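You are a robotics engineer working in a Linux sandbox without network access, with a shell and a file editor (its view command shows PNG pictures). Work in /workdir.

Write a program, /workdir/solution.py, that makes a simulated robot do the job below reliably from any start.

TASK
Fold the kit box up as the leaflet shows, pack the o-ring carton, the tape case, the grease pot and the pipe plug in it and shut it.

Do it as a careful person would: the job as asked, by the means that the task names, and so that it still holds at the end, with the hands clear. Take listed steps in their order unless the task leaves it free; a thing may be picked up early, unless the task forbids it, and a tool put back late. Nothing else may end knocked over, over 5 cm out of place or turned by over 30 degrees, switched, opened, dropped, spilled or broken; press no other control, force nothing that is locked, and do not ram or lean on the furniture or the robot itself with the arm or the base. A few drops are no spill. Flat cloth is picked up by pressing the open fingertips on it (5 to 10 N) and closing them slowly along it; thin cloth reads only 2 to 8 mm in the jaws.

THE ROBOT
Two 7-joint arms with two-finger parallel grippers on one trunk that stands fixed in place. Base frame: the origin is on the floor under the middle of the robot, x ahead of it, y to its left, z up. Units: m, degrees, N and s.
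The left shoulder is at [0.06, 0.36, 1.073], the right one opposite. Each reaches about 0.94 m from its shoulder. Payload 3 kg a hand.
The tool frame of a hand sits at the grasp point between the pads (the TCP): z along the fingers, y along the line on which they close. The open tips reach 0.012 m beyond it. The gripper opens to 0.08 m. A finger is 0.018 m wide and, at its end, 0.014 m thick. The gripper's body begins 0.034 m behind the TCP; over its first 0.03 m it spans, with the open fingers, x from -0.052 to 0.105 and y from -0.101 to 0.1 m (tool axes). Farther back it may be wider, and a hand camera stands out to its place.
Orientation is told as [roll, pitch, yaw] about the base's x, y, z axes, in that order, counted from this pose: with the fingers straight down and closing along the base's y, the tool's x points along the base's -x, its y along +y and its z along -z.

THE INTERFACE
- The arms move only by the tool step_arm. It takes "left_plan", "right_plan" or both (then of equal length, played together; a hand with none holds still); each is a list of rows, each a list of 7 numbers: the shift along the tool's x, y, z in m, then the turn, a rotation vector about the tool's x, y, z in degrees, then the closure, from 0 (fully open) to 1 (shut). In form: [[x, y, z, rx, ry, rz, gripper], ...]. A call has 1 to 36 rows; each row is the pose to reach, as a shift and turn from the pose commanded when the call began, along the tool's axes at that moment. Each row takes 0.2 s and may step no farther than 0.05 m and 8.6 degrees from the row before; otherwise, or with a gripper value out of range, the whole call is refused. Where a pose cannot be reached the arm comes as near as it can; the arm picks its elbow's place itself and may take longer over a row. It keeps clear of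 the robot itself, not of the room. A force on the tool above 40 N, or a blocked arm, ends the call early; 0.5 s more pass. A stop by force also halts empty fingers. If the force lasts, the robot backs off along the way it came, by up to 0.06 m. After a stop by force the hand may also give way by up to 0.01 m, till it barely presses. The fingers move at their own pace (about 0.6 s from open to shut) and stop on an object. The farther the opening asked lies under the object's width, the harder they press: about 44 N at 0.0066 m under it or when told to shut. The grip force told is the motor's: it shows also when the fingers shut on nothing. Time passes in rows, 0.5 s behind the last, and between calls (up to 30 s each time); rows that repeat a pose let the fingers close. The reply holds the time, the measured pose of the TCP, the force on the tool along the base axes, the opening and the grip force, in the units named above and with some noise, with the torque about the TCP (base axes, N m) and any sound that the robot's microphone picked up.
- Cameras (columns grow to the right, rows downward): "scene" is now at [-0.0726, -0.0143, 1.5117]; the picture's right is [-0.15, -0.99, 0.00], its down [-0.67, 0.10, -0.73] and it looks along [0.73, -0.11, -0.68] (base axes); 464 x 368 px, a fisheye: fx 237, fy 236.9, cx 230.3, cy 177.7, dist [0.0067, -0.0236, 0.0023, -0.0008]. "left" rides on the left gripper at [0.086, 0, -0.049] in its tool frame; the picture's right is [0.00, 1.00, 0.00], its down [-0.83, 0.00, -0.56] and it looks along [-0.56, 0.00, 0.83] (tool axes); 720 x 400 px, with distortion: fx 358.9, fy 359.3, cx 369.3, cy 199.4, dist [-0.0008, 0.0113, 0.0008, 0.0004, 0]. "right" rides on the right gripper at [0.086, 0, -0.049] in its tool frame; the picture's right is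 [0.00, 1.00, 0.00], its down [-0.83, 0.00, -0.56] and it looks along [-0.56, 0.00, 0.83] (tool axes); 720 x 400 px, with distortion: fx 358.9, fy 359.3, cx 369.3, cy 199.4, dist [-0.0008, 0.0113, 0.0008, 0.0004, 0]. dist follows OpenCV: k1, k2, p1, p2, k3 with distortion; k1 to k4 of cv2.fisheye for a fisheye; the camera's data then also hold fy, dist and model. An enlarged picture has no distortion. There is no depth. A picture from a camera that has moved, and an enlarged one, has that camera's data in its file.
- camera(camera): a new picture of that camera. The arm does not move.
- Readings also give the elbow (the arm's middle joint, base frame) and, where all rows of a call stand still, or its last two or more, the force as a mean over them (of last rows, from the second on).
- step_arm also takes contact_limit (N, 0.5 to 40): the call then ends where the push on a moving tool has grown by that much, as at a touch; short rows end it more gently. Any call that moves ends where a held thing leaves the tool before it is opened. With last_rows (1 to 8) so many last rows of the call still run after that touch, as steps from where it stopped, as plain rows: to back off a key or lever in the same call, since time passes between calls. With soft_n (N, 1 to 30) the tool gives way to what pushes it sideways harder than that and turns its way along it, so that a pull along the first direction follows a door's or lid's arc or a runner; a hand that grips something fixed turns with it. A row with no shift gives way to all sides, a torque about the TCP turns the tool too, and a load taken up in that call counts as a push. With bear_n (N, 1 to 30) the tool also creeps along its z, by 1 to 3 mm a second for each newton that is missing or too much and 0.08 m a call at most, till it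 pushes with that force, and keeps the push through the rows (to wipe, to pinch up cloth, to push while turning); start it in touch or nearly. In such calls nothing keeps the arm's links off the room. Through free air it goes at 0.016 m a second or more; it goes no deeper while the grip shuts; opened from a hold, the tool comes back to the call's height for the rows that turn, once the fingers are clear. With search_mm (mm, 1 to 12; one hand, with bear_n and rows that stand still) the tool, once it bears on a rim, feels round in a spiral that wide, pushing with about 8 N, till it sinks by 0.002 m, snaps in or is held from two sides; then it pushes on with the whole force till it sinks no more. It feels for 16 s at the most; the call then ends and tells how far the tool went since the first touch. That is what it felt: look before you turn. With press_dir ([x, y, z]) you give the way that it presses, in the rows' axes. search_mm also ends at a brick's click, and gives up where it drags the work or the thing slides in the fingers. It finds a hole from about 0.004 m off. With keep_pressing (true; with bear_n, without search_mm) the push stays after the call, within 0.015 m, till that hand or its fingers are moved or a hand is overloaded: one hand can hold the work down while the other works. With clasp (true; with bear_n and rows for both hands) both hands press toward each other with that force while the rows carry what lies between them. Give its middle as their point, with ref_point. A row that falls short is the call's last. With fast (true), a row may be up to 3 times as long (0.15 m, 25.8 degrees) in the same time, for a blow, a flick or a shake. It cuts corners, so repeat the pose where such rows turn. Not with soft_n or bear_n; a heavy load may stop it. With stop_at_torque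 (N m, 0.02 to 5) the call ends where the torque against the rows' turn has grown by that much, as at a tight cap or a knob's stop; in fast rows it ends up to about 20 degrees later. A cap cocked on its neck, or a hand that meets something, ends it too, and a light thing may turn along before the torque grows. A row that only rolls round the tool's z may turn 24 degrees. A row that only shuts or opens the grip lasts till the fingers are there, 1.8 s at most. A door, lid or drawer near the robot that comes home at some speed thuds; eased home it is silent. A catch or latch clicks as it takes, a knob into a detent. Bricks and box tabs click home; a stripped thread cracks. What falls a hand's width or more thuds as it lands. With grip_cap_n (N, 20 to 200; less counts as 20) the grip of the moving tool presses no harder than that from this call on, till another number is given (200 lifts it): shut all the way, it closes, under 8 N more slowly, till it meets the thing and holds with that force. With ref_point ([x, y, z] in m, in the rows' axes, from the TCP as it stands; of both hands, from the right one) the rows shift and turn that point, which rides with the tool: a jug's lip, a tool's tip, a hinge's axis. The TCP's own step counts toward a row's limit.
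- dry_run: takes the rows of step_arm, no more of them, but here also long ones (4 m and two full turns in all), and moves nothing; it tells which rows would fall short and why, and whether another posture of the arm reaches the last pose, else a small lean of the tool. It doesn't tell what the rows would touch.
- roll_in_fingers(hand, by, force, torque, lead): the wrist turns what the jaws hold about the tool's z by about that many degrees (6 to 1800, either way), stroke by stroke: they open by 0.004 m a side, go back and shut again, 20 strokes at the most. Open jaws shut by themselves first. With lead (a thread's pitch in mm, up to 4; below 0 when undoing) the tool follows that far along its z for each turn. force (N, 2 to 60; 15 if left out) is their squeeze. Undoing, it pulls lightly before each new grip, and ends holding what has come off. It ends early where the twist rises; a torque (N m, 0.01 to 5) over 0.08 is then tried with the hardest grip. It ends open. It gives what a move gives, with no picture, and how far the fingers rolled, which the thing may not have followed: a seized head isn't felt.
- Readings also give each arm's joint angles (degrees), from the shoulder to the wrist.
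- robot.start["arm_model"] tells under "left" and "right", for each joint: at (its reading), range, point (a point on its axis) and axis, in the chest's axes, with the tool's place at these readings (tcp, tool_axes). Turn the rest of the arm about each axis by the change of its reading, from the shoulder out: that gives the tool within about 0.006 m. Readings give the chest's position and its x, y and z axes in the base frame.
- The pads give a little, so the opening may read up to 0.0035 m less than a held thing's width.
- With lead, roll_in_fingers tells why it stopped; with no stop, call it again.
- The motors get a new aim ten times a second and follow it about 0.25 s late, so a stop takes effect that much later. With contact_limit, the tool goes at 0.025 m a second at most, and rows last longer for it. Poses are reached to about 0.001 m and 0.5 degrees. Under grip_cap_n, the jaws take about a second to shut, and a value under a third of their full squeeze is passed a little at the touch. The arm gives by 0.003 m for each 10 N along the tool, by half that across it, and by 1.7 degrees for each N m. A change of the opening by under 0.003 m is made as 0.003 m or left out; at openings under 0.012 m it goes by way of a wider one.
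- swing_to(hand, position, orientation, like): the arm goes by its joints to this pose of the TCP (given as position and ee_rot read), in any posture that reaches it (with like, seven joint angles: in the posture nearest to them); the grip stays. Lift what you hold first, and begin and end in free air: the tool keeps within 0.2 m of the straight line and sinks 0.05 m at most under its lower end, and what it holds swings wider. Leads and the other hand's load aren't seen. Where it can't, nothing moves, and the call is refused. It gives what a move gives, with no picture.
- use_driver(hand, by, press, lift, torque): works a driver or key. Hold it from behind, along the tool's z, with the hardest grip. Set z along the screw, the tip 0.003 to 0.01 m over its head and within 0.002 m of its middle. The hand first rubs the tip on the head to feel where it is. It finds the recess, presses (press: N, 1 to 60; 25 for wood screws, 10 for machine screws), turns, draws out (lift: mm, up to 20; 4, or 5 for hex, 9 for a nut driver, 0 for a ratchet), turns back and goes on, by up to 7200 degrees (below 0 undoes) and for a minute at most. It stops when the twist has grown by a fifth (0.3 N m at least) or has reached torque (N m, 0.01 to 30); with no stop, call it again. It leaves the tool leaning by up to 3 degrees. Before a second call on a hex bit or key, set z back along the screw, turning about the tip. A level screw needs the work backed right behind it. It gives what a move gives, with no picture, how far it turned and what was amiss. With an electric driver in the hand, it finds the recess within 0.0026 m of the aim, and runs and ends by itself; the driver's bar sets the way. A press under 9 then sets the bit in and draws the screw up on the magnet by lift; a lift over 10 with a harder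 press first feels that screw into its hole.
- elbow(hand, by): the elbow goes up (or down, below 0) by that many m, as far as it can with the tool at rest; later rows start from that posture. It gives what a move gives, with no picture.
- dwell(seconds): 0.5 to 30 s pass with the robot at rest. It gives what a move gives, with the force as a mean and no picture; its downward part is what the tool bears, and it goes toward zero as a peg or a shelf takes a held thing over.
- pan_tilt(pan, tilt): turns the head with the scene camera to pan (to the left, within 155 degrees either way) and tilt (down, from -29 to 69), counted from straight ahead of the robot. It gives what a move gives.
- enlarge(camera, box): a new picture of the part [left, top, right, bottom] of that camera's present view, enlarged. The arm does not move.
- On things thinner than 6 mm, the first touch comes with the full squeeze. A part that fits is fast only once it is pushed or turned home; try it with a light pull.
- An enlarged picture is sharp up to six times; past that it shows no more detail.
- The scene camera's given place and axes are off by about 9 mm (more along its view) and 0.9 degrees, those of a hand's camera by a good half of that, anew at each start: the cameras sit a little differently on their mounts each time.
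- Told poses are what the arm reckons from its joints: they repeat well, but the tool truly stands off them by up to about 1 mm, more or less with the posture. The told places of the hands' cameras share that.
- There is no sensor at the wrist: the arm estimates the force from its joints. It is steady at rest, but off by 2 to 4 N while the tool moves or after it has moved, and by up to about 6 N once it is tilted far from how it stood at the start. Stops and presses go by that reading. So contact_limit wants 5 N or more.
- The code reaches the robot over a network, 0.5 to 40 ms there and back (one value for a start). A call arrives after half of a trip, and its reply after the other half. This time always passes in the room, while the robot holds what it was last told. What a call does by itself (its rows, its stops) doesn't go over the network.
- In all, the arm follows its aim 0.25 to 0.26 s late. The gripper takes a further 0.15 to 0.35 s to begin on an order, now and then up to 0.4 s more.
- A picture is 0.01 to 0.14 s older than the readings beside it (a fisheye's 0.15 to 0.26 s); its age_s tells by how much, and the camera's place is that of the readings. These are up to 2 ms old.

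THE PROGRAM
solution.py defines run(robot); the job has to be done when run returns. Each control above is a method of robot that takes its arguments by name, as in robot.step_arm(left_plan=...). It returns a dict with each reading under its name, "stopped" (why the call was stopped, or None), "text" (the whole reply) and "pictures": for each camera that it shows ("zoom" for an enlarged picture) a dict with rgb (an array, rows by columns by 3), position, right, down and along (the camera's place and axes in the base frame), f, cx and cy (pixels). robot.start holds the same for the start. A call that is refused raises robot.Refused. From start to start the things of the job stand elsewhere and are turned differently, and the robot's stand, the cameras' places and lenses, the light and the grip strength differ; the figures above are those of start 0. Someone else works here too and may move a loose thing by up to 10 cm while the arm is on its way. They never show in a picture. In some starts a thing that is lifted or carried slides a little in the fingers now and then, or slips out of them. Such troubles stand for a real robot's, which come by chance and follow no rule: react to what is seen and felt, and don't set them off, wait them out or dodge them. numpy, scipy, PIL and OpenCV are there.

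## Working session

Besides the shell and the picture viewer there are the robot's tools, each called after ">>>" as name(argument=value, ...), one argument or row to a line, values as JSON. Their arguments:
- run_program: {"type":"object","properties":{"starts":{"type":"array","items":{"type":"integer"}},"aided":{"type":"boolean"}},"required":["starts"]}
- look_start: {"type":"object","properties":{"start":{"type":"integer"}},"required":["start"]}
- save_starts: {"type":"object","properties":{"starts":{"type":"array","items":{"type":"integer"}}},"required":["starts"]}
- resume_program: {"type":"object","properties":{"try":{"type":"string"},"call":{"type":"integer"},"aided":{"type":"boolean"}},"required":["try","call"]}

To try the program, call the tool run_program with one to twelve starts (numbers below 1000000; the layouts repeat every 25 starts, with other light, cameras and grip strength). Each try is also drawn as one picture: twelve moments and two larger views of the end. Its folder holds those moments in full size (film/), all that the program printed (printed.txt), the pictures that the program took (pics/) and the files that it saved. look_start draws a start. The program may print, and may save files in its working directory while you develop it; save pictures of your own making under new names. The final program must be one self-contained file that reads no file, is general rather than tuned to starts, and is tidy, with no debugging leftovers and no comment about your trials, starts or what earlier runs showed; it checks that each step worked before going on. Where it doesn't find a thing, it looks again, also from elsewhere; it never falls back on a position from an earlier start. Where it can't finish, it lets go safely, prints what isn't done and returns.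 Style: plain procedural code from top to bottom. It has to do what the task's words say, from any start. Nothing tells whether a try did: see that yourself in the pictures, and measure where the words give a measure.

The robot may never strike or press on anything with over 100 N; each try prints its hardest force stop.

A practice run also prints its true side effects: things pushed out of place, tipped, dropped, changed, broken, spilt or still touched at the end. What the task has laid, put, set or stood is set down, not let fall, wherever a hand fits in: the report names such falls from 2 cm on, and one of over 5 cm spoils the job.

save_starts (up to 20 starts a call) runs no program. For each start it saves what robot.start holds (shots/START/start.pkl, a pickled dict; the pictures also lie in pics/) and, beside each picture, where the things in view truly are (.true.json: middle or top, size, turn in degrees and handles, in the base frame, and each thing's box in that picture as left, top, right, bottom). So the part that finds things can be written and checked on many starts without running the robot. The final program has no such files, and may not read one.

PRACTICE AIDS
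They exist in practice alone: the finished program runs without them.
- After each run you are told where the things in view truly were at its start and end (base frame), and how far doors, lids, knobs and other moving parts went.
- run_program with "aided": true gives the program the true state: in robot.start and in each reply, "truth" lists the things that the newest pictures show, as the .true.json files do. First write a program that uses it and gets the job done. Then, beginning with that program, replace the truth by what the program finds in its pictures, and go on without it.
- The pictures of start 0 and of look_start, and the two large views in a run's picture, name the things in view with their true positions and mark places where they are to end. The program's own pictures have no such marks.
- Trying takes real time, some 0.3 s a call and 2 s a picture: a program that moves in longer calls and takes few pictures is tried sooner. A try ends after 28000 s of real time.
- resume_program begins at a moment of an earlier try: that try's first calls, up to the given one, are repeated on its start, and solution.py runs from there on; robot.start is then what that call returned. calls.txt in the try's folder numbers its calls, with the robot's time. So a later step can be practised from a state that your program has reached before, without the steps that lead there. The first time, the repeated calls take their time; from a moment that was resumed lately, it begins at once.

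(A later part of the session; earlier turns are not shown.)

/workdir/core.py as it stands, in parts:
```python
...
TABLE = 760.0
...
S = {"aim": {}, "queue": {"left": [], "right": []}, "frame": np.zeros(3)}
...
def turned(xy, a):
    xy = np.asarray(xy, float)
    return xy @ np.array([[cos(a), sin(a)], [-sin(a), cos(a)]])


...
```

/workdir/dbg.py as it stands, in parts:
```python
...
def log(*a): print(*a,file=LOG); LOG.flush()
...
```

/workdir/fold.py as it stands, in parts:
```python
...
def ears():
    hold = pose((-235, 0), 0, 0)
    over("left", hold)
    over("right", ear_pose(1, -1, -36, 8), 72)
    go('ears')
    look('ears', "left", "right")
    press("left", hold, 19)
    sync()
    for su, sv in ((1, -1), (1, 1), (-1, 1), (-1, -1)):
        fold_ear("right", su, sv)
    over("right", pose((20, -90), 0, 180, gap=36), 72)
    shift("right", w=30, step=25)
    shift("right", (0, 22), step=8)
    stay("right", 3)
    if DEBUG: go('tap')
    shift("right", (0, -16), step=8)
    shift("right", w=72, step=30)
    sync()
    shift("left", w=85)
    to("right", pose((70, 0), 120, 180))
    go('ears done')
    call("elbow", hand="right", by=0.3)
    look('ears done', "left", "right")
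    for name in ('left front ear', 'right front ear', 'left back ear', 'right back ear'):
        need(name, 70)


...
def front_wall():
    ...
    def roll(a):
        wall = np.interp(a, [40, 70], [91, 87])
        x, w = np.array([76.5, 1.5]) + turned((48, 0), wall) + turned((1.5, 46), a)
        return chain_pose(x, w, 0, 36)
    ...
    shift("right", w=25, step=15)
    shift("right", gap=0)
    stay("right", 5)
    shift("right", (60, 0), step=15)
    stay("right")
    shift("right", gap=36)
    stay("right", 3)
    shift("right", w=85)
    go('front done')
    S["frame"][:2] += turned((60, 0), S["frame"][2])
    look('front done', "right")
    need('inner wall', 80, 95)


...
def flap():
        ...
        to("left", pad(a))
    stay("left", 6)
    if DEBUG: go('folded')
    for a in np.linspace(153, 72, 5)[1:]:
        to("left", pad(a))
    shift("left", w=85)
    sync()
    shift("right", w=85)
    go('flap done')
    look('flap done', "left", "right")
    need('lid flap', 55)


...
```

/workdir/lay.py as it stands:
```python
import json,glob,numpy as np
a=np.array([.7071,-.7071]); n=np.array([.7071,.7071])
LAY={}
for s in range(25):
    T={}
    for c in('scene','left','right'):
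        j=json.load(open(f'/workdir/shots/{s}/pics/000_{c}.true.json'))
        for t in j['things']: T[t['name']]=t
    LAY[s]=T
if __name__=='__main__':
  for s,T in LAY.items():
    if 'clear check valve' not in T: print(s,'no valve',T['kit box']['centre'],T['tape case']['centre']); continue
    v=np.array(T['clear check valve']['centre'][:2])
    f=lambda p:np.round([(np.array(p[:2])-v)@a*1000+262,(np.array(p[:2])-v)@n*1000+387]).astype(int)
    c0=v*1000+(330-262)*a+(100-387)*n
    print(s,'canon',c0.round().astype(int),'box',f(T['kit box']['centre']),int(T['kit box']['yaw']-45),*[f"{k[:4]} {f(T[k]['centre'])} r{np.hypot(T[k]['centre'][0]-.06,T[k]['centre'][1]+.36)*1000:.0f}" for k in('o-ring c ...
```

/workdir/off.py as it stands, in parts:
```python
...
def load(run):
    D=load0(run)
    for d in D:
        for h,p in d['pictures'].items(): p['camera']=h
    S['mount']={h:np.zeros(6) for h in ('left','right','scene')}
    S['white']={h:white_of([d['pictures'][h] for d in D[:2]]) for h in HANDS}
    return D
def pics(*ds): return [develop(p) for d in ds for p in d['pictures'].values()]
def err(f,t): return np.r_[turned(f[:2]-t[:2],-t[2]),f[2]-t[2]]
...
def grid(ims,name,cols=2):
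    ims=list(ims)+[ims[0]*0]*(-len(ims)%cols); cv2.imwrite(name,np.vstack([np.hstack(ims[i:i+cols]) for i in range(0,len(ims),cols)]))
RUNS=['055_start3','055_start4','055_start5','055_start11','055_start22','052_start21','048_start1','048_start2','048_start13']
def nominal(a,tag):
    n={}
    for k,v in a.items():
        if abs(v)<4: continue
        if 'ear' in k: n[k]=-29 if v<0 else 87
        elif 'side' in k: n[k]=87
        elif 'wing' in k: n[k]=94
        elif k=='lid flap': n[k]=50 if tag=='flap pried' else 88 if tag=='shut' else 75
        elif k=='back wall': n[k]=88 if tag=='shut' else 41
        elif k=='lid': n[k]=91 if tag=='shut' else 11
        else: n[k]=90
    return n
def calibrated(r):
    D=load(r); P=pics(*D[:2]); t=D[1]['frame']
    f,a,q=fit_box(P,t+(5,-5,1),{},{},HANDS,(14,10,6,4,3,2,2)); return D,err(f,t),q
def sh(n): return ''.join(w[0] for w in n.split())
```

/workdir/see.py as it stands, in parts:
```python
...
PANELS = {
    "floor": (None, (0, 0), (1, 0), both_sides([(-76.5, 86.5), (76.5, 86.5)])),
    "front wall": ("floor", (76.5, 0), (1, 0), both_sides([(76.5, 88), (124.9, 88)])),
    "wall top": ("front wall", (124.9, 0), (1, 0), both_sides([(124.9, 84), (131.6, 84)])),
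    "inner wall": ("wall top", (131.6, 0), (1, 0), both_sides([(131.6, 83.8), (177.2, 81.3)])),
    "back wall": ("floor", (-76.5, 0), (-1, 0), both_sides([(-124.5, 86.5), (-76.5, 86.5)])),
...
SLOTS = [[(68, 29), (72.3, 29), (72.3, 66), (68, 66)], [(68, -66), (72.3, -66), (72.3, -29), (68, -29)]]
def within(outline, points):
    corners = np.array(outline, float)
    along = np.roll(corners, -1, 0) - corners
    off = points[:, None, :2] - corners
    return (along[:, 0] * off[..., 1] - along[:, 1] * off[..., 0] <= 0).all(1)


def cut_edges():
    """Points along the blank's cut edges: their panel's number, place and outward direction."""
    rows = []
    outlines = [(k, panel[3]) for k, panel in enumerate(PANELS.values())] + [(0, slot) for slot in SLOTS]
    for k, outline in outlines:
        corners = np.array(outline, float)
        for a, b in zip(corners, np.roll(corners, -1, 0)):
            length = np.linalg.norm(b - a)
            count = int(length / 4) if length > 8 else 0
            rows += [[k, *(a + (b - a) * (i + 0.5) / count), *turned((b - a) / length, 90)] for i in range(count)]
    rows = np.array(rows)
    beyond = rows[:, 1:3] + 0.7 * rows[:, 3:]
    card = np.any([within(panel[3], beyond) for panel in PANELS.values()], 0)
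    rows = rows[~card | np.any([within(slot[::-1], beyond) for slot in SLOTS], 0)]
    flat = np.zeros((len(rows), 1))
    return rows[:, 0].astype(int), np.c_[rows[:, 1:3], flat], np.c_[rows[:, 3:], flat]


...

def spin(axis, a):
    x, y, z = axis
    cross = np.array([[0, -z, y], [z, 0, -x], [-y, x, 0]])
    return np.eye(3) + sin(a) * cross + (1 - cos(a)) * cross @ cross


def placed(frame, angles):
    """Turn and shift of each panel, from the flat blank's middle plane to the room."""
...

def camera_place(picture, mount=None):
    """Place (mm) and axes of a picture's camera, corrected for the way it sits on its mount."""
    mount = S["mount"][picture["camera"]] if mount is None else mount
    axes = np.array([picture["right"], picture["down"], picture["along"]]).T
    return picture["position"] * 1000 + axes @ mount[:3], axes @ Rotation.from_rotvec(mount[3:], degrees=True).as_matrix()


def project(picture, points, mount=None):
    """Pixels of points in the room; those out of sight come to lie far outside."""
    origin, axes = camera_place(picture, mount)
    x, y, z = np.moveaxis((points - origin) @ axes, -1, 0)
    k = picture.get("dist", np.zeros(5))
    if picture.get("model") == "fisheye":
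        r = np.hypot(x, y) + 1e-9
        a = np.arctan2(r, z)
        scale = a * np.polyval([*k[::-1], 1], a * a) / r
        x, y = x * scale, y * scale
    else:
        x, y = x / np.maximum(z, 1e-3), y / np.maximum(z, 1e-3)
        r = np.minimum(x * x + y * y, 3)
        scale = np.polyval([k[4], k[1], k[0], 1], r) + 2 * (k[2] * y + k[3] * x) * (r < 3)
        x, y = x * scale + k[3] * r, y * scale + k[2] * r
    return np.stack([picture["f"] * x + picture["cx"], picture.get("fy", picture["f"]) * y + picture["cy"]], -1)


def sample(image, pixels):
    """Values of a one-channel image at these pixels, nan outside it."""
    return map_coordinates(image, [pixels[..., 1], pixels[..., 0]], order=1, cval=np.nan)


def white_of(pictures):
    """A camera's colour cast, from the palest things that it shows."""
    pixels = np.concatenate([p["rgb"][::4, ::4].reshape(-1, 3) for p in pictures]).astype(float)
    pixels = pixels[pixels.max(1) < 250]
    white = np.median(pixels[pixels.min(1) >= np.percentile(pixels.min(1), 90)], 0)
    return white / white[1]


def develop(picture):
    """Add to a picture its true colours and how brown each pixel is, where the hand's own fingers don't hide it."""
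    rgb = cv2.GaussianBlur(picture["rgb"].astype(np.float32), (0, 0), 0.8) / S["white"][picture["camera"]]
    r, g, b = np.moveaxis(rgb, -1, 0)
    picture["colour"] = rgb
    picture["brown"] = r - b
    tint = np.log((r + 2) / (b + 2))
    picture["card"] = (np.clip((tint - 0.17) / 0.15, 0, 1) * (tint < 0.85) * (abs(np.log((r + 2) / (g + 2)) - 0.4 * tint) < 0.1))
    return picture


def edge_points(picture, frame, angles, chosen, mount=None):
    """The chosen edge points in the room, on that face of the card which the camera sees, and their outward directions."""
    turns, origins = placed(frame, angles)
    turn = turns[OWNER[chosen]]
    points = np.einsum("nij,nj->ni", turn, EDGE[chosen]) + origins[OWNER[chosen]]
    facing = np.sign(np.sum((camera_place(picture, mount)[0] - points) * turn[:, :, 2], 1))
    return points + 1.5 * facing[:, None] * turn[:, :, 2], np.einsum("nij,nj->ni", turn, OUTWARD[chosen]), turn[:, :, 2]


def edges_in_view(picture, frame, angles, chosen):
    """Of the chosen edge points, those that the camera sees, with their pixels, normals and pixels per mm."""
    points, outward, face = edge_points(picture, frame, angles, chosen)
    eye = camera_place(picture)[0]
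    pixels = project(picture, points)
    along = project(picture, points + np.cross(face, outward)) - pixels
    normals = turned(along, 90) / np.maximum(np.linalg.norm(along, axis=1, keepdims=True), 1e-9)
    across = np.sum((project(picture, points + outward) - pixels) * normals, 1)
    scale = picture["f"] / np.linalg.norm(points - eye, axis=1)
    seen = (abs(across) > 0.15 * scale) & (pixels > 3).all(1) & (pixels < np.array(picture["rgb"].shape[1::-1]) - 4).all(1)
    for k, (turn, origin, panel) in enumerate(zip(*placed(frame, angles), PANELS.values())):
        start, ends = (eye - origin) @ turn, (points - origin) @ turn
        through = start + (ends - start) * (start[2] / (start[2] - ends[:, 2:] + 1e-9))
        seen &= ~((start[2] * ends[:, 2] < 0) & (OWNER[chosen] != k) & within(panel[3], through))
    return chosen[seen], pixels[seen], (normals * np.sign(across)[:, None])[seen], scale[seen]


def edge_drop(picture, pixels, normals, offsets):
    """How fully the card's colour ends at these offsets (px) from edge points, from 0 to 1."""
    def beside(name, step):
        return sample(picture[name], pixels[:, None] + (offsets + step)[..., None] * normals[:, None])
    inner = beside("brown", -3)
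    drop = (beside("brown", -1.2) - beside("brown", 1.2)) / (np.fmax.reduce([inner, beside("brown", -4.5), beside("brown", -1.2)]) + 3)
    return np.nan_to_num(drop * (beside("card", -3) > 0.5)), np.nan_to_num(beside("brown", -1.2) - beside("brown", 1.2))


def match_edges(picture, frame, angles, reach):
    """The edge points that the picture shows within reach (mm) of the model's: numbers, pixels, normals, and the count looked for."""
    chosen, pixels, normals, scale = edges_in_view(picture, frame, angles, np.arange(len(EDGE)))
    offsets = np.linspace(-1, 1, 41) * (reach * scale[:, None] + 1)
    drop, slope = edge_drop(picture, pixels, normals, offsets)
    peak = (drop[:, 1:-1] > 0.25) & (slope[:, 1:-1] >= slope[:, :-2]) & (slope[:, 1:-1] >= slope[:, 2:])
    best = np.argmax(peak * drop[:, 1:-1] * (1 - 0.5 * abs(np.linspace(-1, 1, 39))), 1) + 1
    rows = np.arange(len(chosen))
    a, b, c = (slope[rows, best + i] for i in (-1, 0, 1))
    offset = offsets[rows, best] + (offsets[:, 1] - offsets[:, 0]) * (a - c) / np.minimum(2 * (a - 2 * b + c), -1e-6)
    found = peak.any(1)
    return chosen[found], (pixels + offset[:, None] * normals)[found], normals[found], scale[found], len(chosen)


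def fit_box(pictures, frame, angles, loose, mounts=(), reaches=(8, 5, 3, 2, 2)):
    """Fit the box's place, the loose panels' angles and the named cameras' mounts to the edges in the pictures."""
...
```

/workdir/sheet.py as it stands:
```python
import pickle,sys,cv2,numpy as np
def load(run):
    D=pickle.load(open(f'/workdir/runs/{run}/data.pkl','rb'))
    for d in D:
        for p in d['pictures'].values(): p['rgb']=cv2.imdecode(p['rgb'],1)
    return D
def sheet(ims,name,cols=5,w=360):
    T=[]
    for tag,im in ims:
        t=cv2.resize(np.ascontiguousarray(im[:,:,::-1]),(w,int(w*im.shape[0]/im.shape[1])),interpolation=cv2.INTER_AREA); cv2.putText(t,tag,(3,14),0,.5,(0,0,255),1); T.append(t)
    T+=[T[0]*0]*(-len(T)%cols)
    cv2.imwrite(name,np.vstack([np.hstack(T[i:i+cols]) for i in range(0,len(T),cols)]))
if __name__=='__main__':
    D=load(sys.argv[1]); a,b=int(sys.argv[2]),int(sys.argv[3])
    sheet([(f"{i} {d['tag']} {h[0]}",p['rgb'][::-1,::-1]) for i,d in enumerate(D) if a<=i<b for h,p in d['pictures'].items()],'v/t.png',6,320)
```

View /workdir/v/t.png

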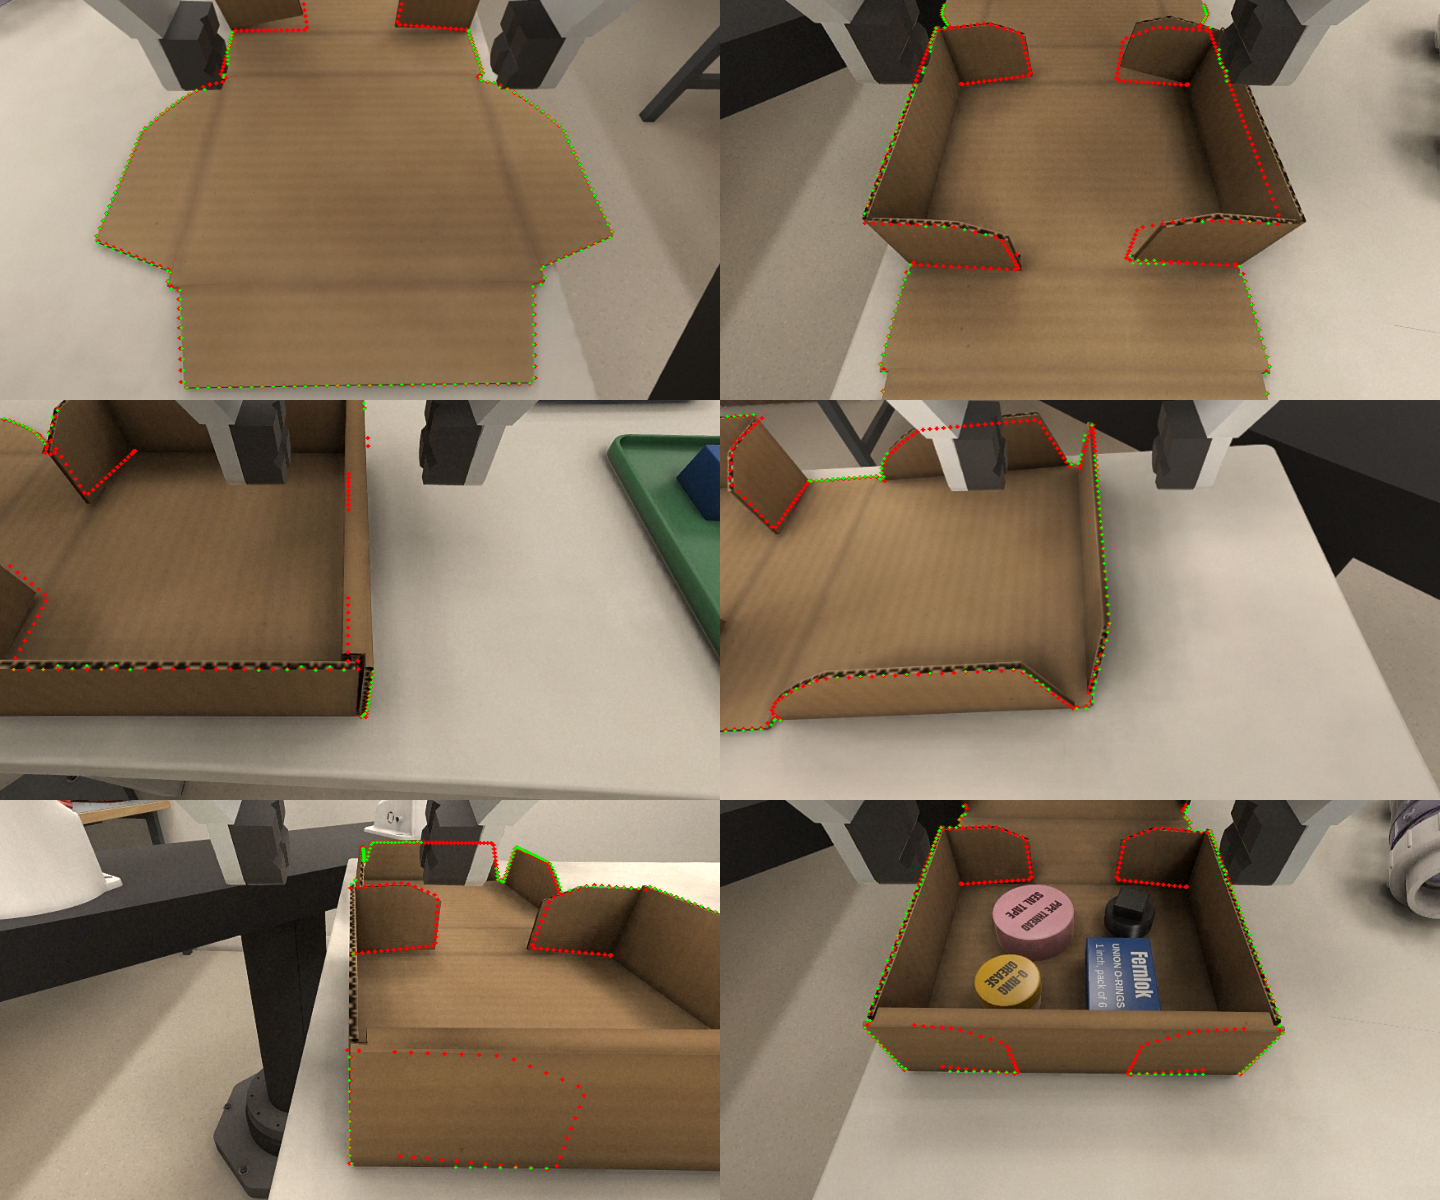

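```bash
cd /workdir; python3 - <<'E'
s=open('see.py').read()
a=s.index('def cut_edges'); b=s.index('def spin')
s=s[:a]+'''def rim_points():
    """Points along the rims of all panels and slots: their panel's number, place and outward direction."""
    rows = []
    for k, outline in [*enumerate(panel[3] for panel in PANELS.values()), (0, SLOTS[0]), (0, SLOTS[1])]:
        corners = np.array(outline, float)
        for a, b in zip(corners, np.roll(corners, -1, 0)):
            length = np.linalg.norm(b - a)
            count = int(length / 4) if length > 8 else 0
            rows += [[k, *(a + (b - a) * (i + 0.5) / count), 0, *turned((b - a) / length, 90), 0] for i in range(count)]
    rows = np.array(rows)
    return rows[:, 0].astype(int), rows[:, 1:4], rows[:, 4:]


OWNER, EDGE, OUTWARD = rim_points()
CREASE = np.any([within(panel[3], EDGE + 0.2 * OUTWARD) & (OWNER != k) for k, panel in enumerate(PANELS.values())], 0)


'''+s[b:]
s=s.replace('"floor": (None, (0, 0), (1, 0)','"floor": (None, (-76.5, 0), (1, 0)')
a=s.index('def edges_in_view'); b=s.index('def edge_drop')
s=s[:a]+'''def edges_in_view(picture, frame, angles, chosen, outline):
    """Of the chosen edge points, those that the camera sees (with outline: against the background), with their pixels, normals and pixels per mm."""
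    points, outward, face = edge_points(picture, frame, angles, chosen)
    eye = camera_place(picture)[0]
    pixels = project(picture, points)
    along = project(picture, points + np.cross(face, outward)) - pixels
    normals = turned(along, 90) / np.maximum(np.linalg.norm(along, axis=1, keepdims=True), 1e-9)
    across = np.sum((project(picture, points + outward) - pixels) * normals, 1)
    scale = picture["f"] / np.linalg.norm(points - eye, axis=1)
    seen = (abs(across) > 0.15 * scale) & (pixels > 3).all(1) & (pixels < np.array(picture["rgb"].shape[1::-1]) - 4).all(1)
    beyond = points + outward * (2 * scale / np.maximum(abs(across), 0.15 * scale))[:, None]
    for k, (turn, origin, panel) in enumerate(zip(*placed(frame, angles), PANELS.values())):
        start = (eye - origin) @ turn
        for ends, anywhere in ((points - outward, False), (beyond, True))[:1 + outline]:
            ends = (ends - origin) @ turn
            through = start + (ends - start) * (start[2] / (start[2] - ends[:, 2:] + 1e-9))
            seen &= ~((anywhere | (start[2] * ends[:, 2] < 0)) & (OWNER[chosen] != k) & within(panel[3], through))
    return chosen[seen], pixels[seen], (normals * np.sign(across)[:, None])[seen], scale[seen]


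'''+s[b:]
s=s.replace('edges_in_view(picture, frame, angles, np.arange(len(EDGE)))','edges_in_view(picture, frame, angles, np.arange(len(EDGE)), True)')
open('see.py','w').write(s)
s=open('off.py').read()
s=s.replace('np.arange(len(EDGE)))','np.arange(len(EDGE)),True)').replace("n[k]=-29 if v<0 else 87","n[k]=-29 if v<0 else 90 if 'front' in k and a['front wall']>50 else 86")
open('off.py','w').write(s)
E
cat > t.py <<'E'
from off import *
import collections
acc=collections.defaultdict(list)
for r in ['055_start3','055_start4','055_start5','055_start22']:
    D,e,q=calibrated(r); print(r,e,q)
    for d in D[2:]:
        if d['tag'] not in ('above','done','ears','ears done','front','front done','flap','flap done','back','packed','shut'): continue
        P=pics(d); f,a,q=fit_box(P,d['frame'],d['ang'],{})
        for p in P:
            ch,px,nr,sc,_=match_edges(p,f,a,3)
            pts,out,_=edge_points(p,f,a,ch); q0=project(p,pts); per=np.sum((project(p,pts+out)-q0)*nr,1)
            e=np.sum((px-q0)*nr,1)/sc
            for c,x,w in zip(ch,e,per/sc):
                n=list(PANELS)[OWNER[c]]
                if abs(a.get(n,0))>20 or CREASE[c]: acc[(n.replace('left ','').replace('right ',''),'crease' if CREASE[c] else 'cut',float(round(OUTWARD[c,0],1)),float(round(abs(OUTWARD[c,1]),1)*np.sign(OUTWARD[c,1]*EDGE[c,1])))].append((x,w))
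for k,v in sorted(acc.items()):
    v=np.array(v)
    if len(v)>40: print(k,len(v),np.percentile(v[:,0],[10,50,90]),[round(float(np.median(v[(v[:,1]>lo)&(v[:,1]<lo+.3),0])),1) if ((v[:,1]>lo)&(v[:,1]<lo+.3)).sum()>8 else None for lo in(.15,.45,.75)])
E
python3 t.py
```

```text
055_start3 [ 0.2 -0.4 -0.1] 0.8544102019128587
055_start4 [-0.3 -0.7 -0.2] 0.865323435843054
055_start5 [-0.2  0.3  0.1] 0.8839662447257384
055_start22 [-0.1  0.7 -0.1] 0.8575949367088608
('back ear', 'crease', 1.0, -0.0) 472 [-2.1 -0.8  0.5] [-1.1, -0.9, -0.3]
('back ear', 'cut', -1.0, 0.0) 120 [-0.4 -0.1  0.6] [-0.3, 0.1, -0.1]
('back ear', 'cut', -0.4, 0.9) 49 [-0.7  0.8  2.5] [1.9, None, None]
('back ear', 'cut', -0.0, -1.0) 317 [-1.3 -0.5 -0. ] [None, -0.2, -0.4]
('back ear', 'cut', 0.0, 1.0) 110 [-0.6  0.8  1.8] [None, None, None]
('back wall', 'crease', 1.0, -0.0) 176 [-1.4 -0.7 -0.2] [None, -0.7, None]
('back wall', 'cut', 0.0, 1.0) 112 [-1.5 -0.4  0.1] [None, None, -0.5]
('floor', 'crease', -0.0, 1.0) 85 [-0.1  2.3  3.2] [None, None, 2.3]
('front ear', 'crease', -1.0, 0.0) 127 [-2.  -0.6  0.3] [None, -0.6, None]
('front ear', 'cut', -0.0, -1.0) 265 [-0.9 -0.4  0.1] [-0.1, -0.3, -0.4]
('front ear', 'cut', 0.0, 1.0) 186 [0.2 1.2 2.6] [2.4, 2.5, None]
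('front ear', 'cut', 0.4, 0.9) 72 [-0.5  1.5  2.9] [1.7, None, None]
('front ear', 'cut', 1.0, 0.0) 94 [-0.7  0.1  2. ] [None, 1.4, 0.1]
('front wall', 'crease', -1.0, 0.0) 478 [-0.5 -0.1  0.2] [-0.0, -0.2, 0.1]
('front wall', 'cut', -0.0, 1.0) 252 [-0.9 -0.   0.4] [1.7, None, -0.0]
('inner wall', 'crease', 1.0, -0.0) 254 [0.7 2.8 3.4] [None, 1.3, 2.9]
('lid', 'crease', -1.0, -0.0) 55 [-1.1  0.3  0.9] [None, -0.3, 0.4]
('lid', 'crease', -0.0, 1.0) 116 [-0.9  0.8  2.5] [None, 0.6, None]
('lid flap', 'cut', -1.0, -0.0) 362 [-0.1  0.3  2. ] [2.0, 0.2, None]
('lid flap', 'cut', -0.3, 1.0) 197 [-2.1 -0.   2.3] [1.1, -0.4, None]
('lid wing', 'crease', -0.0, -1.0) 1138 [-1.5 -0.4  0.1] [-0.7, -0.4, -0.3]
('lid wing', 'cut', -0.9, 0.4) 214 [-1.5  0.3  1.3] [None, -1.8, 0.8]
('lid wing', 'cut', 0.0, 1.0) 415 [0.5 1.4 2.3] [3.6, None, 1.0]
('lid wing', 'cut', 0.5, 0.9) 94 [0.1 1.  2.6] [None, None, 2.7]
('lid wing', 'cut', 0.6, 0.8) 96 [0.3 1.  2.8] [None, None, None]
('lid wing', 'cut', 0.7, 0.7) 66 [-0.7  0.3  2.5] [None, None, None]
('lid wing', 'cut', 1.0, 0.3) 58 [-0.9 -0.3  2.5] [None, None, None]
('side', 'crease', -1.0, 0.0) 59 [-0.3  1.5  2.8] [None, 1.2, None]
('side', 'crease', -0.0, -1.0) 864 [-0.8 -0.2  0.2] [-0.1, -0.3, -0.2]
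('side', 'crease', 1.0, 0.0) 57 [-1.1 -0.2  2.4] [-0.8, -0.7, 1.1]
('side', 'cut', 0.0, 1.0) 1802 [0.  1.5 2.9] [1.8, 2.3, 2.1]
('wall top', 'crease', -1.0, -0.0) 132 [-0.2  0.   0.3] [None, None, -0.1]
```

```bash
cd /workdir; python3 - <<'E'
s=open('see.py').read()
s=s.replace('''    facing = np.sign(np.sum((camera_place(picture, mount)[0] - points) * turn[:, :, 2], 1))
    return points + 1.5 * facing[:, None] * turn[:, :, 2], np.einsum("nij,nj->ni", turn, OUTWARD[chosen]), turn[:, :, 2]
''','''    outward, face = np.einsum("nij,nj->ni", turn, OUTWARD[chosen]), turn[:, :, 2]
    facing = np.sign(np.sum((camera_place(picture)[0] - points) * face, 1))
    facing *= 1 - 1.5 * np.maximum(outward[:, 2], 0) * ~CREASE[chosen]
    return points + 1.5 * facing[:, None] * face, outward, face
''').replace('chosen, mount=None)','chosen)').replace('def camera_place(picture, mount=None)','def camera_place(picture)').replace('S["mount"][picture["camera"]] if mount is None else mount','S["mount"][picture["camera"]]').replace('def project(picture, points, mount=None)','def project(picture, points)').replace('camera_place(picture, mount)','camera_place(picture)')
s+='''

def edge_contrast(picture, pixels, normals):
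    """How clearly the picture shows an edge with card inside it at these points, from 0 to 1."""
    def step(way):
        values = sample(picture["light"], pixels[:, None] + np.arange(-3, 3.1)[:, None] * way[:, None])
        return np.nan_to_num(abs(values[:, 2:] - values[:, :-2]).max(1))
    shade = np.clip((step(normals) - step(turned(normals, 90)) / 2) / 0.15, 0, 1)
    drop = np.clip(edge_drop(picture, pixels, normals, np.array([[-1.5, 0, 1.5]]))[0].max(1) / 0.4, 0, 1)
    return np.maximum(shade * (sample(picture["card"], pixels - 4 * normals) > 0.5), drop)


def scan_angle(pictures, frame, angles, name, span, carried=()):
    """The angle of a panel at which its edges and those of the carried panels show best, and the scores."""
    chosen = np.flatnonzero(np.isin(OWNER, [list(PANELS).index(n) for n in (name, *carried)]) & ~CREASE)
    tried = np.arange(span[0], span[1] + 0.1, span[2])
    scores = np.zeros(len(tried))
    for i, a in enumerate(tried):
        for p in pictures:
            _, pixels, normals, _ = edges_in_view(p, frame, {**angles, name: a}, chosen, False)
            scores[i] += np.sum(edge_contrast(p, pixels, normals) - 0.3) / len(chosen)
    S["scores"] = tried, scores
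    return tried[np.argmax(scores)], scores.max()
'''
s=s.replace('''    picture["brown"] = r - b
''','''    picture["brown"] = r - b
    picture["light"] = np.log(g + 10)
''')
open('see.py','w').write(s)
E
cat > t.py <<'E'
from off import *
import collections
rows=collections.defaultdict(str)
for r in RUNS[:3]+RUNS[4:6]:
    D,e,q=calibrated(r); rows['cal']+=f' {e[0]:5.1f}{e[1]:5.1f}{e[2]:5.1f} {q:.2f} |'; cnt=collections.Counter()
    for i,d in enumerate(D[2:]):
        if d['tag'] in('held','pitched','upright','flap held','tray') or 'carry' in d['tag'] or d['tag'] in('tape case','o-ring carton','grease pot','pipe plug'): continue
        if d['tag']=='dragged' and D[i+3]['tag']=='dragged': continue
        P=pics(d); n=nominal(d['ang'],d['tag']); loose={k:(2 if k in('front wall','wall top','inner wall') else 6) for k in n}
        f,a,q=fit_box(P,d['before'] if d['tag']!='dragged' else d['frame']+(3,3,1),n,loose); e=err(f,d['frame']); cnt[d['tag']]+=1
        rows[d['tag']+str(cnt[d['tag']])]+=f" {e[0]:5.1f}{e[1]:5.1f}{e[2]:5.1f} {q:.2f} |"
        k=d['tag']+str(cnt[d['tag']])
        EARS=['left front ear','right front ear','left back ear','right back ear']
        todo={'above1':['right side'],'done1':['right side'],'above2':['left side'],'done2':['left side'],'ears1':EARS,'ears done1':['left side','right side']+EARS,'above3':['right lid wing'],'done3':['right lid wing'],'above4':['left lid wing'],'done4':['left lid wing'],'flap1':['lid flap'],'flap pried1':['lid flap'],'flap done1':['lid flap'],'open1':['back wall']}.get(k,[])
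        for name in todo:
            v,sc=scan_angle(P,f,a,name,(-40 if 'ear' in name else 0,130,2)); a[name]=v; t,s=S['scores']; other=s[abs(t-v)>20].max()
            rows['  '+k+' '+sh(name)]+=f" {v:4.0f}/{d['ang'].get(name,0):4.0f} {sc:5.2f} {other:5.2f}|"
for k,v in rows.items(): print(f'{k:18s}',v)
E
python3 t.py
```

```text
cal                   0.2 -0.4 -0.1 0.85 |  -0.3 -0.7 -0.2 0.87 |  -0.2  0.3  0.1 0.88 |  -0.1  0.7 -0.1 0.86 |  -0.9 -1.1 -0.2 0.89 |
dragged1             -0.1 -0.0 -0.0 0.81 |  -0.1 -0.5 -0.2 0.78 |   0.1  0.3 -0.0 0.77 |  -0.1  1.0 -0.0 0.78 |  -1.6 -1.1 -0.1 0.73 |
above1                0.6  0.3  0.1 0.72 |  -0.9  0.3 -0.3 0.70 |  -0.1  0.8  0.3 0.76 |   0.2  1.1  0.0 0.72 |  -1.3 -0.6 -0.3 0.73 |
  above1 rs            0/   0  1.36  0.45|    0/   0  1.30  0.40|    0/   0  1.30  0.39|    0/   0  1.27  0.43|    0/   0  1.33  0.42|
done1                 0.3  0.9 -0.1 0.79 |  -1.1  0.4 -0.0 0.83 |  -0.2  0.9  0.1 0.83 |  -0.4  0.5  0.3 0.70 |  -1.0 -1.2 -0.1 0.73 |
  done1 rs            84/  86  1.20  0.28|   84/  86  1.21  0.29|   84/  86  1.14  0.24|   84/  86  1.18  0.27|   84/  85  1.18  0.26|
above2                0.2  0.2 -0.0 0.81 |   0.3 -0.9 -0.0 0.82 |   0.1 -0.1  0.1 0.84 |   0.4  0.3 -0.1 0.80 |  -0.9 -0.7 -0.1 0.82 |
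  above2 ls            0/   0  1.33  0.40|    0/   0  1.21  0.40|    0/   0  1.23  0.41|    0/   0  1.35  0.40|    0/   0  1.16  0.40|
done2                -0.0  0.1  0.1 0.82 |  -0.5 -1.1 -0.1 0.82 |  -0.4  0.9  0.2 0.77 |   0.4  1.5  0.2 0.79 |  -1.4  0.7  0.0 0.74 |
  done2 ls            86/  86  1.06  0.31|   86/  85  1.13  0.37|   88/  86  1.36  0.51|   84/  85  1.15  0.35|   86/  85  1.38  0.53|
ears1                -0.2 -0.4 -0.0 0.77 |  -0.4 -0.7 -0.2 0.78 |  -0.1  0.1 -0.0 0.82 |  -0.2  0.8 -0.0 0.81 |  -1.6 -1.0  0.0 0.72 |
  ears1 lfe          -26/ -26  0.67  0.13|  -26/ -26  0.69  0.11|  -26/ -26  0.64  0.07|  -26/ -26  0.65  0.01|  -26/ -26  0.67  0.12|
  ears1 rfe           94/ -31  0.10  0.00|   92/ -30  0.14  0.00|   92/ -31  0.10  0.00|   92/ -31  0.12  0.00|   90/ -30  0.11  0.00|
  ears1 lbe            4/ -29  0.06  0.00|   12/ -29  0.02 -0.03|   82/ -29  0.01  0.00|    6/ -29  0.05 -0.00|   12/ -29  0.00 -0.01|
  ears1 rbe            6/ -28  0.03 -0.03|   -8/ -28  0.08  0.00|  -30/ -29  0.08  0.00|    2/ -29  0.04  0.00|  -24/ -28  0.16  0.01|
ears done1           -0.3 -0.3 -0.1 0.84 |  -0.7 -0.1 -0.1 0.79 |   0.0  0.3 -0.1 0.84 |  -0.1  0.6 -0.1 0.83 |  -2.2 -0.9 -0.1 0.75 |
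  ears done1 ls       88/  86  0.66  0.00|   86/  86  0.68  0.00|   88/  86  0.54  0.00|   88/  86  0.45  0.00|   88/  86  0.64  0.00|
  ears done1 rs        0/  77  0.54  0.40|    0/  76  0.55  0.36|   76/  77  0.41  0.03|   80/  76  0.30  0.15|    2/  75  0.54  0.41|
  ears done1 lfe      86/  85  0.56  0.03|   86/  86  0.58  0.00|   88/  86  0.50  0.01|   86/  86  0.49  0.00|   86/  86  0.49  0.00|
  ears done1 rfe      66/  86  0.00 -0.15|   64/  86  0.00 -0.15|   88/  86  0.56  0.00|   86/  85  0.58  0.01|   66/  86  0.00 -0.16|
  ears done1 lbe      86/  85  0.84  0.15|   86/  85  0.88  0.21|   86/  85  0.76  0.19|   88/  85  0.79  0.12|   88/  84  0.66  0.25|
  ears done1 rbe     106/  85  0.03  0.03|  -34/  85  0.04  0.02|   82/  85  0.78  0.14|   80/  85  0.68  0.16|  104/  84  0.10 -0.03|
front1                0.3  0.6 -0.2 0.76 |  -0.1  0.3 -0.0 0.78 |  -0.9  1.1 -0.0 0.74 |   0.0  1.4 -0.0 0.74 |  -0.5  0.6 -0.1 0.75 |
front done1           0.8  0.3  0.4 0.78 |   0.2  0.2  0.2 0.77 |   1.6  0.1  0.5 0.76 |   1.0  0.9  0.3 0.79 |   0.1  0.6  0.2 0.75 |
above3               -0.3  0.0  0.1 0.85 |  -1.6  0.1  0.0 0.83 |  -0.9  0.9  0.1 0.91 |   0.8  0.4 -0.0 0.68 |
  above3 rlw           0/   0  1.31  0.23|    0/   0  1.34  0.26|    0/   0  1.40  0.30|    0/   0  1.25  0.24|
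done3                -0.5 -0.6 -0.1 0.74 |  -0.9 -0.5 -0.0 0.73 |  -0.4  2.0  0.5 0.73 |   0.7  0.6  0.0 0.71 |
  done3 rlw           96/  93  1.07  0.66|   98/  93  0.91  0.73|  100/  94  0.93  0.57|   96/  93  0.91  0.71|
above4               -0.5  0.2  0.2 0.85 |  -0.4 -1.5 -0.1 0.86 |  -0.1 -0.0  0.2 0.90 |   0.1  1.2  0.2 0.85 |
  above4 llw           2/   0  1.40  0.33|    0/   0  1.38  0.09|    2/   0  1.38  0.03|    2/   0  1.38  0.10|
done4                -0.3  0.6  0.2 0.82 |  -0.8 -0.6  0.0 0.88 |  -0.7  2.8  0.7 0.83 |   0.1  0.7  0.1 0.85 |
  done4 llw           98/  96  1.24  0.69|   94/  94  1.34  0.67|   94/  95  1.36  0.67|   96/  96  1.30  0.72|
flap1                -0.3  0.2  0.1 0.78 |  -0.5 -1.1 -0.1 0.67 |  -0.6  2.1  0.5 0.62 |  -0.2  1.1  0.1 0.71 |
  flap1 lf             0/   0  1.21  0.20|    0/   0  1.18  0.23|    2/   0  1.27  0.22|    0/   0  1.28  0.19|
flap pried1          -0.7 -0.5 -0.1 0.61 |  -0.2 -2.5 -0.1 0.59 |   0.2 -1.6  0.0 0.68 |   0.4 -0.6  0.0 0.66 |
  flap pried1 lf      48/  50  0.36  0.23|   52/  53  0.34  0.23|   46/  48  0.31  0.19|   50/  53  0.34  0.21|
flap done1           -0.2  0.6  0.2 0.74 |  -0.7 -0.5  0.2 0.64 |  -0.1  1.6  0.6 0.63 |  -0.5  0.9  0.2 0.77 |
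  flap done1 lf       78/  78  1.02  0.05|   80/  79  0.95  0.02|   80/  80  1.08  0.08|   78/  79  1.10  0.04|
back1                -0.9 -0.5  0.2 0.69 |  -0.0 -0.8  0.2 0.63 |  -0.3 -0.6  0.1 0.62 |  -1.1  0.2  0.1 0.67 |
open1                -0.6 -0.2 -0.2 0.68 |  -1.0  0.0 -0.2 0.76 |  -1.0  0.5  0.2 0.64 |  -1.0  1.1 -0.1 0.67 |
  open1 bw            44/  91  0.79  0.48|   42/  41  0.68  0.51|   40/  91  0.75  0.54|   42/  41  0.74  0.47|
packed1              -0.5 -0.4 -0.1 0.94 |  -0.8 -0.8 -0.0 0.92 |  -0.8 -0.7  0.1 0.89 |  -0.7  0.1 -0.1 0.83 |
shut1                 0.1 -0.5  0.1 0.70 |  -0.3 -0.1 -0.5 0.77 |  -0.4  0.7 -0.6 0.68 |   0.2  0.6 -0.0 0.83 |
```

```bash
cd /workdir; cat >> see.py <<'E'


def top_view(picture, name, xs, ys, height=0):
    """One of a picture's layers as seen from above, on a level plane at this height over the table."""
    x, y = np.meshgrid(xs, ys, indexing="ij")
    return sample(picture[name], project(picture, np.dstack([x, y, np.full(x.shape, TABLE + height)])))


def search_box(pictures, angles, middle, radius, turns):
    """The place near middle where the box's shape best covers what is card in the pictures, and how well."""
    cell, margin = 6, 60
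    n = int(radius / cell)
    steps = np.arange(-n - margin, n + margin + 1) * cell
    maps = [sum(np.nan_to_num(2 * top_view(p, "card", middle[0] + steps, middle[1] + steps, 2 + 16 * level) - 1) for p in pictures)
            for level in range(9)]
    turn, origin = placed((0, 0, 0), angles)
    best = (-np.inf, None)
    for a in turns:
        score = np.zeros((2 * n + 1, 2 * n + 1))
        for offset, weight in ((-8, 1.3), (8, -1)):
            points = (np.einsum("nij,nj->ni", turn[OWNER], EDGE + offset * OUTWARD) + origin[OWNER])[::2]
            levels = np.clip(np.round((points[:, 2] - TABLE) / 16), 0, 8).astype(int)
            for level, (i, j) in zip(levels, np.round(turned(points[:, :2], a) / cell).astype(int) + margin):
                score += weight * maps[level][i:i + 2 * n + 1, j:j + 2 * n + 1]
        i, j = np.unravel_index(np.argmax(score), score.shape)
        if score[i, j] > best[0]:
            best = (score[i, j], np.array([middle[0] + (i - n) * cell, middle[1] + (j - n) * cell, a]))
    return best[1], best[0] / len(levels)
E
cat > t.py <<'E'
from off import *
from lay import LAY
for s in range(25):
    d=pickle.load(open(f'shots/{s}/start.pkl','rb')); S['mount']={h:np.zeros(6) for h in d['pictures']}; S['white']={h:white_of([p]) for h,p in d['pictures'].items()}
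    for h,p in d['pictures'].items(): p['camera']=h; develop(p)
    k=LAY[s]['kit box']; t=np.array([k['centre'][0]*1000,k['centre'][1]*1000,k['yaw']-90]); t0=time.time()
    f,q=search_box([d['pictures']['scene']],{},(600,-50),250,np.arange(-225,135,4)); t1=time.time()-t0
    f2,q2=search_box(list(d['pictures'].values()),{},(600,-50),250,np.arange(-225,135,4))
    print(s,err(f,t),round(q,2),err(f2,t),round(q2,2),round(t1,1),S['white']['scene'].round(2).tolist())
E
python3 t.py
cat > t.py <<'E'
from off import *
ims=[]
for r in RUNS:
    D,e,q=calibrated(r); s=int(r.split('start')[1]); P=pics(*D[:2]); f=D[1]['frame']
    xs=np.arange(100,900,2.); ys=np.arange(-450,350,2.); acc=np.zeros((400,400,3)); n=np.zeros((400,400,1))
    for p in P:
        v=np.dstack([top_view(dict(p,c=p['colour'][...,c]),'c',xs,ys) for c in range(3)]); ok=~np.isnan(v[...,:1]); v=np.nan_to_num(v)*200/np.percentile(p['colour'],95)
        if p is P[0] or p is P[3]: acc=np.where(ok&(n==0),v,acc); n+=ok
    ims.append(np.clip(acc,0,255).astype(np.uint8)[::-1,::-1,::-1])
grid(ims,'v/t.png',5)
E
python3 t.py
```

```text
0 [6.5 8.  1. ] 0.64 [-10.2   1.3   1. ] 1.22 0.8 [0.92, 1.0, 1.05]
1 [-11.1   4.8   1. ] 0.68 [-5.8  1.9 -3. ] 1.11 0.7 [1.0, 1.0, 0.98]
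2 [22.9 -9.3 -1. ] 0.7 [11.  -3.2  3. ] 1.0 0.8 [1.0, 1.0, 0.95]
3 [-13.1 -17.2  -2. ] 0.51 [-5.7 -2.   2. ] 1.12 0.7 [1.04, 1.0, 0.94]
4 [ -7.8 -10.6   0. ] 0.72 [-3.5  2.1  0. ] 1.41 0.7 [1.04, 1.0, 0.95]
5 [0.3 5.  1. ] 0.73 [0.3 5.  1. ] 1.32 0.8 [1.01, 1.0, 1.01]
6 [-30.4   9.8   3. ] 0.58 [ 3.4  6.8 -1. ] 1.09 0.8 [1.01, 1.0, 0.95]
7 [19.4 18.9  3. ] 0.72 [ 6.3 15.8 -1. ] 1.07 0.7 [1.01, 1.0, 0.97]
8 [-7.7 11.6 -1. ] 0.7 [-5.1 16.9  3. ] 0.88 0.7 [1.02, 1.0, 0.96]
9 [ 4.9  6.3 -1. ] 0.74 [ 4.9  6.3 -1. ] 1.55 0.8 [1.0, 1.0, 0.95]
10 [-2.1  2.2 -1. ] 0.68 [ 2.1 -2.2 -1. ] 1.4 0.8 [1.02, 1.0, 0.96]
11 [-19.8  15.6   1. ] 0.67 [-18.    9.9   1. ] 1.18 0.8 [1.02, 1.0, 0.99]
12 [13.9 13.   1. ] 0.67 [1.3 8.5 1. ] 1.21 0.8 [1.0, 1.0, 1.03]
13 [11.7 20.4 -1. ] 0.69 [11.7 20.4 -1. ] 0.99 0.8 [1.0, 1.0, 0.99]
14 [13.5 -3.4 -1. ] 0.7 [ 7.7 -5.1 -1. ] 1.41 0.7 [1.07, 1.0, 0.93]
15 [ 1.2 13.4  0. ] 0.7 [-0.  5.  0.] 1.41 0.7 [1.0, 1.0, 0.95]
16 [-17.6  -7.1   1. ] 0.54 [-6.5 -2.6  1. ] 1.5 0.8 [1.02, 1.0, 1.02]
17 [ 8.6  8.9 -1. ] 0.74 [ 3.5  5.7 -1. ] 1.46 0.8 [1.01, 1.0, 0.95]
18 [-0.4  2.8  0. ] 0.56 [ 4.4 -0.8  0. ] 1.26 0.8 [1.01, 1.0, 0.97]
19 [-11.4  -7.9   0. ] 0.63 [-0.9  0.4  0. ] 1.12 0.8 [0.99, 1.0, 0.99]
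20 [-2.6 -3.6 -1. ] 0.6 [ 2.7 -0.8 -1. ] 1.41 0.8 [0.99, 1.0, 0.98]
21 [ 8.4 14.8  0. ] 0.66 [-1.4 -0.3  0. ] 1.46 0.8 [1.03, 1.0, 0.98]
22 [-9.7 -8.7  1. ] 0.57 [-9.7 -8.7  1. ] 1.35 0.8 [1.07, 1.0, 0.92]
23 [ 4.1  9.2 -1. ] 0.7 [ 1.1  4.  -1. ] 1.3 0.8 [1.01, 1.0, 0.98]
24 [4.7 7.1 3. ] 0.68 [ 4.7  7.1 -1. ] 1.38 0.8 [1.01, 1.0, 0.96]
```

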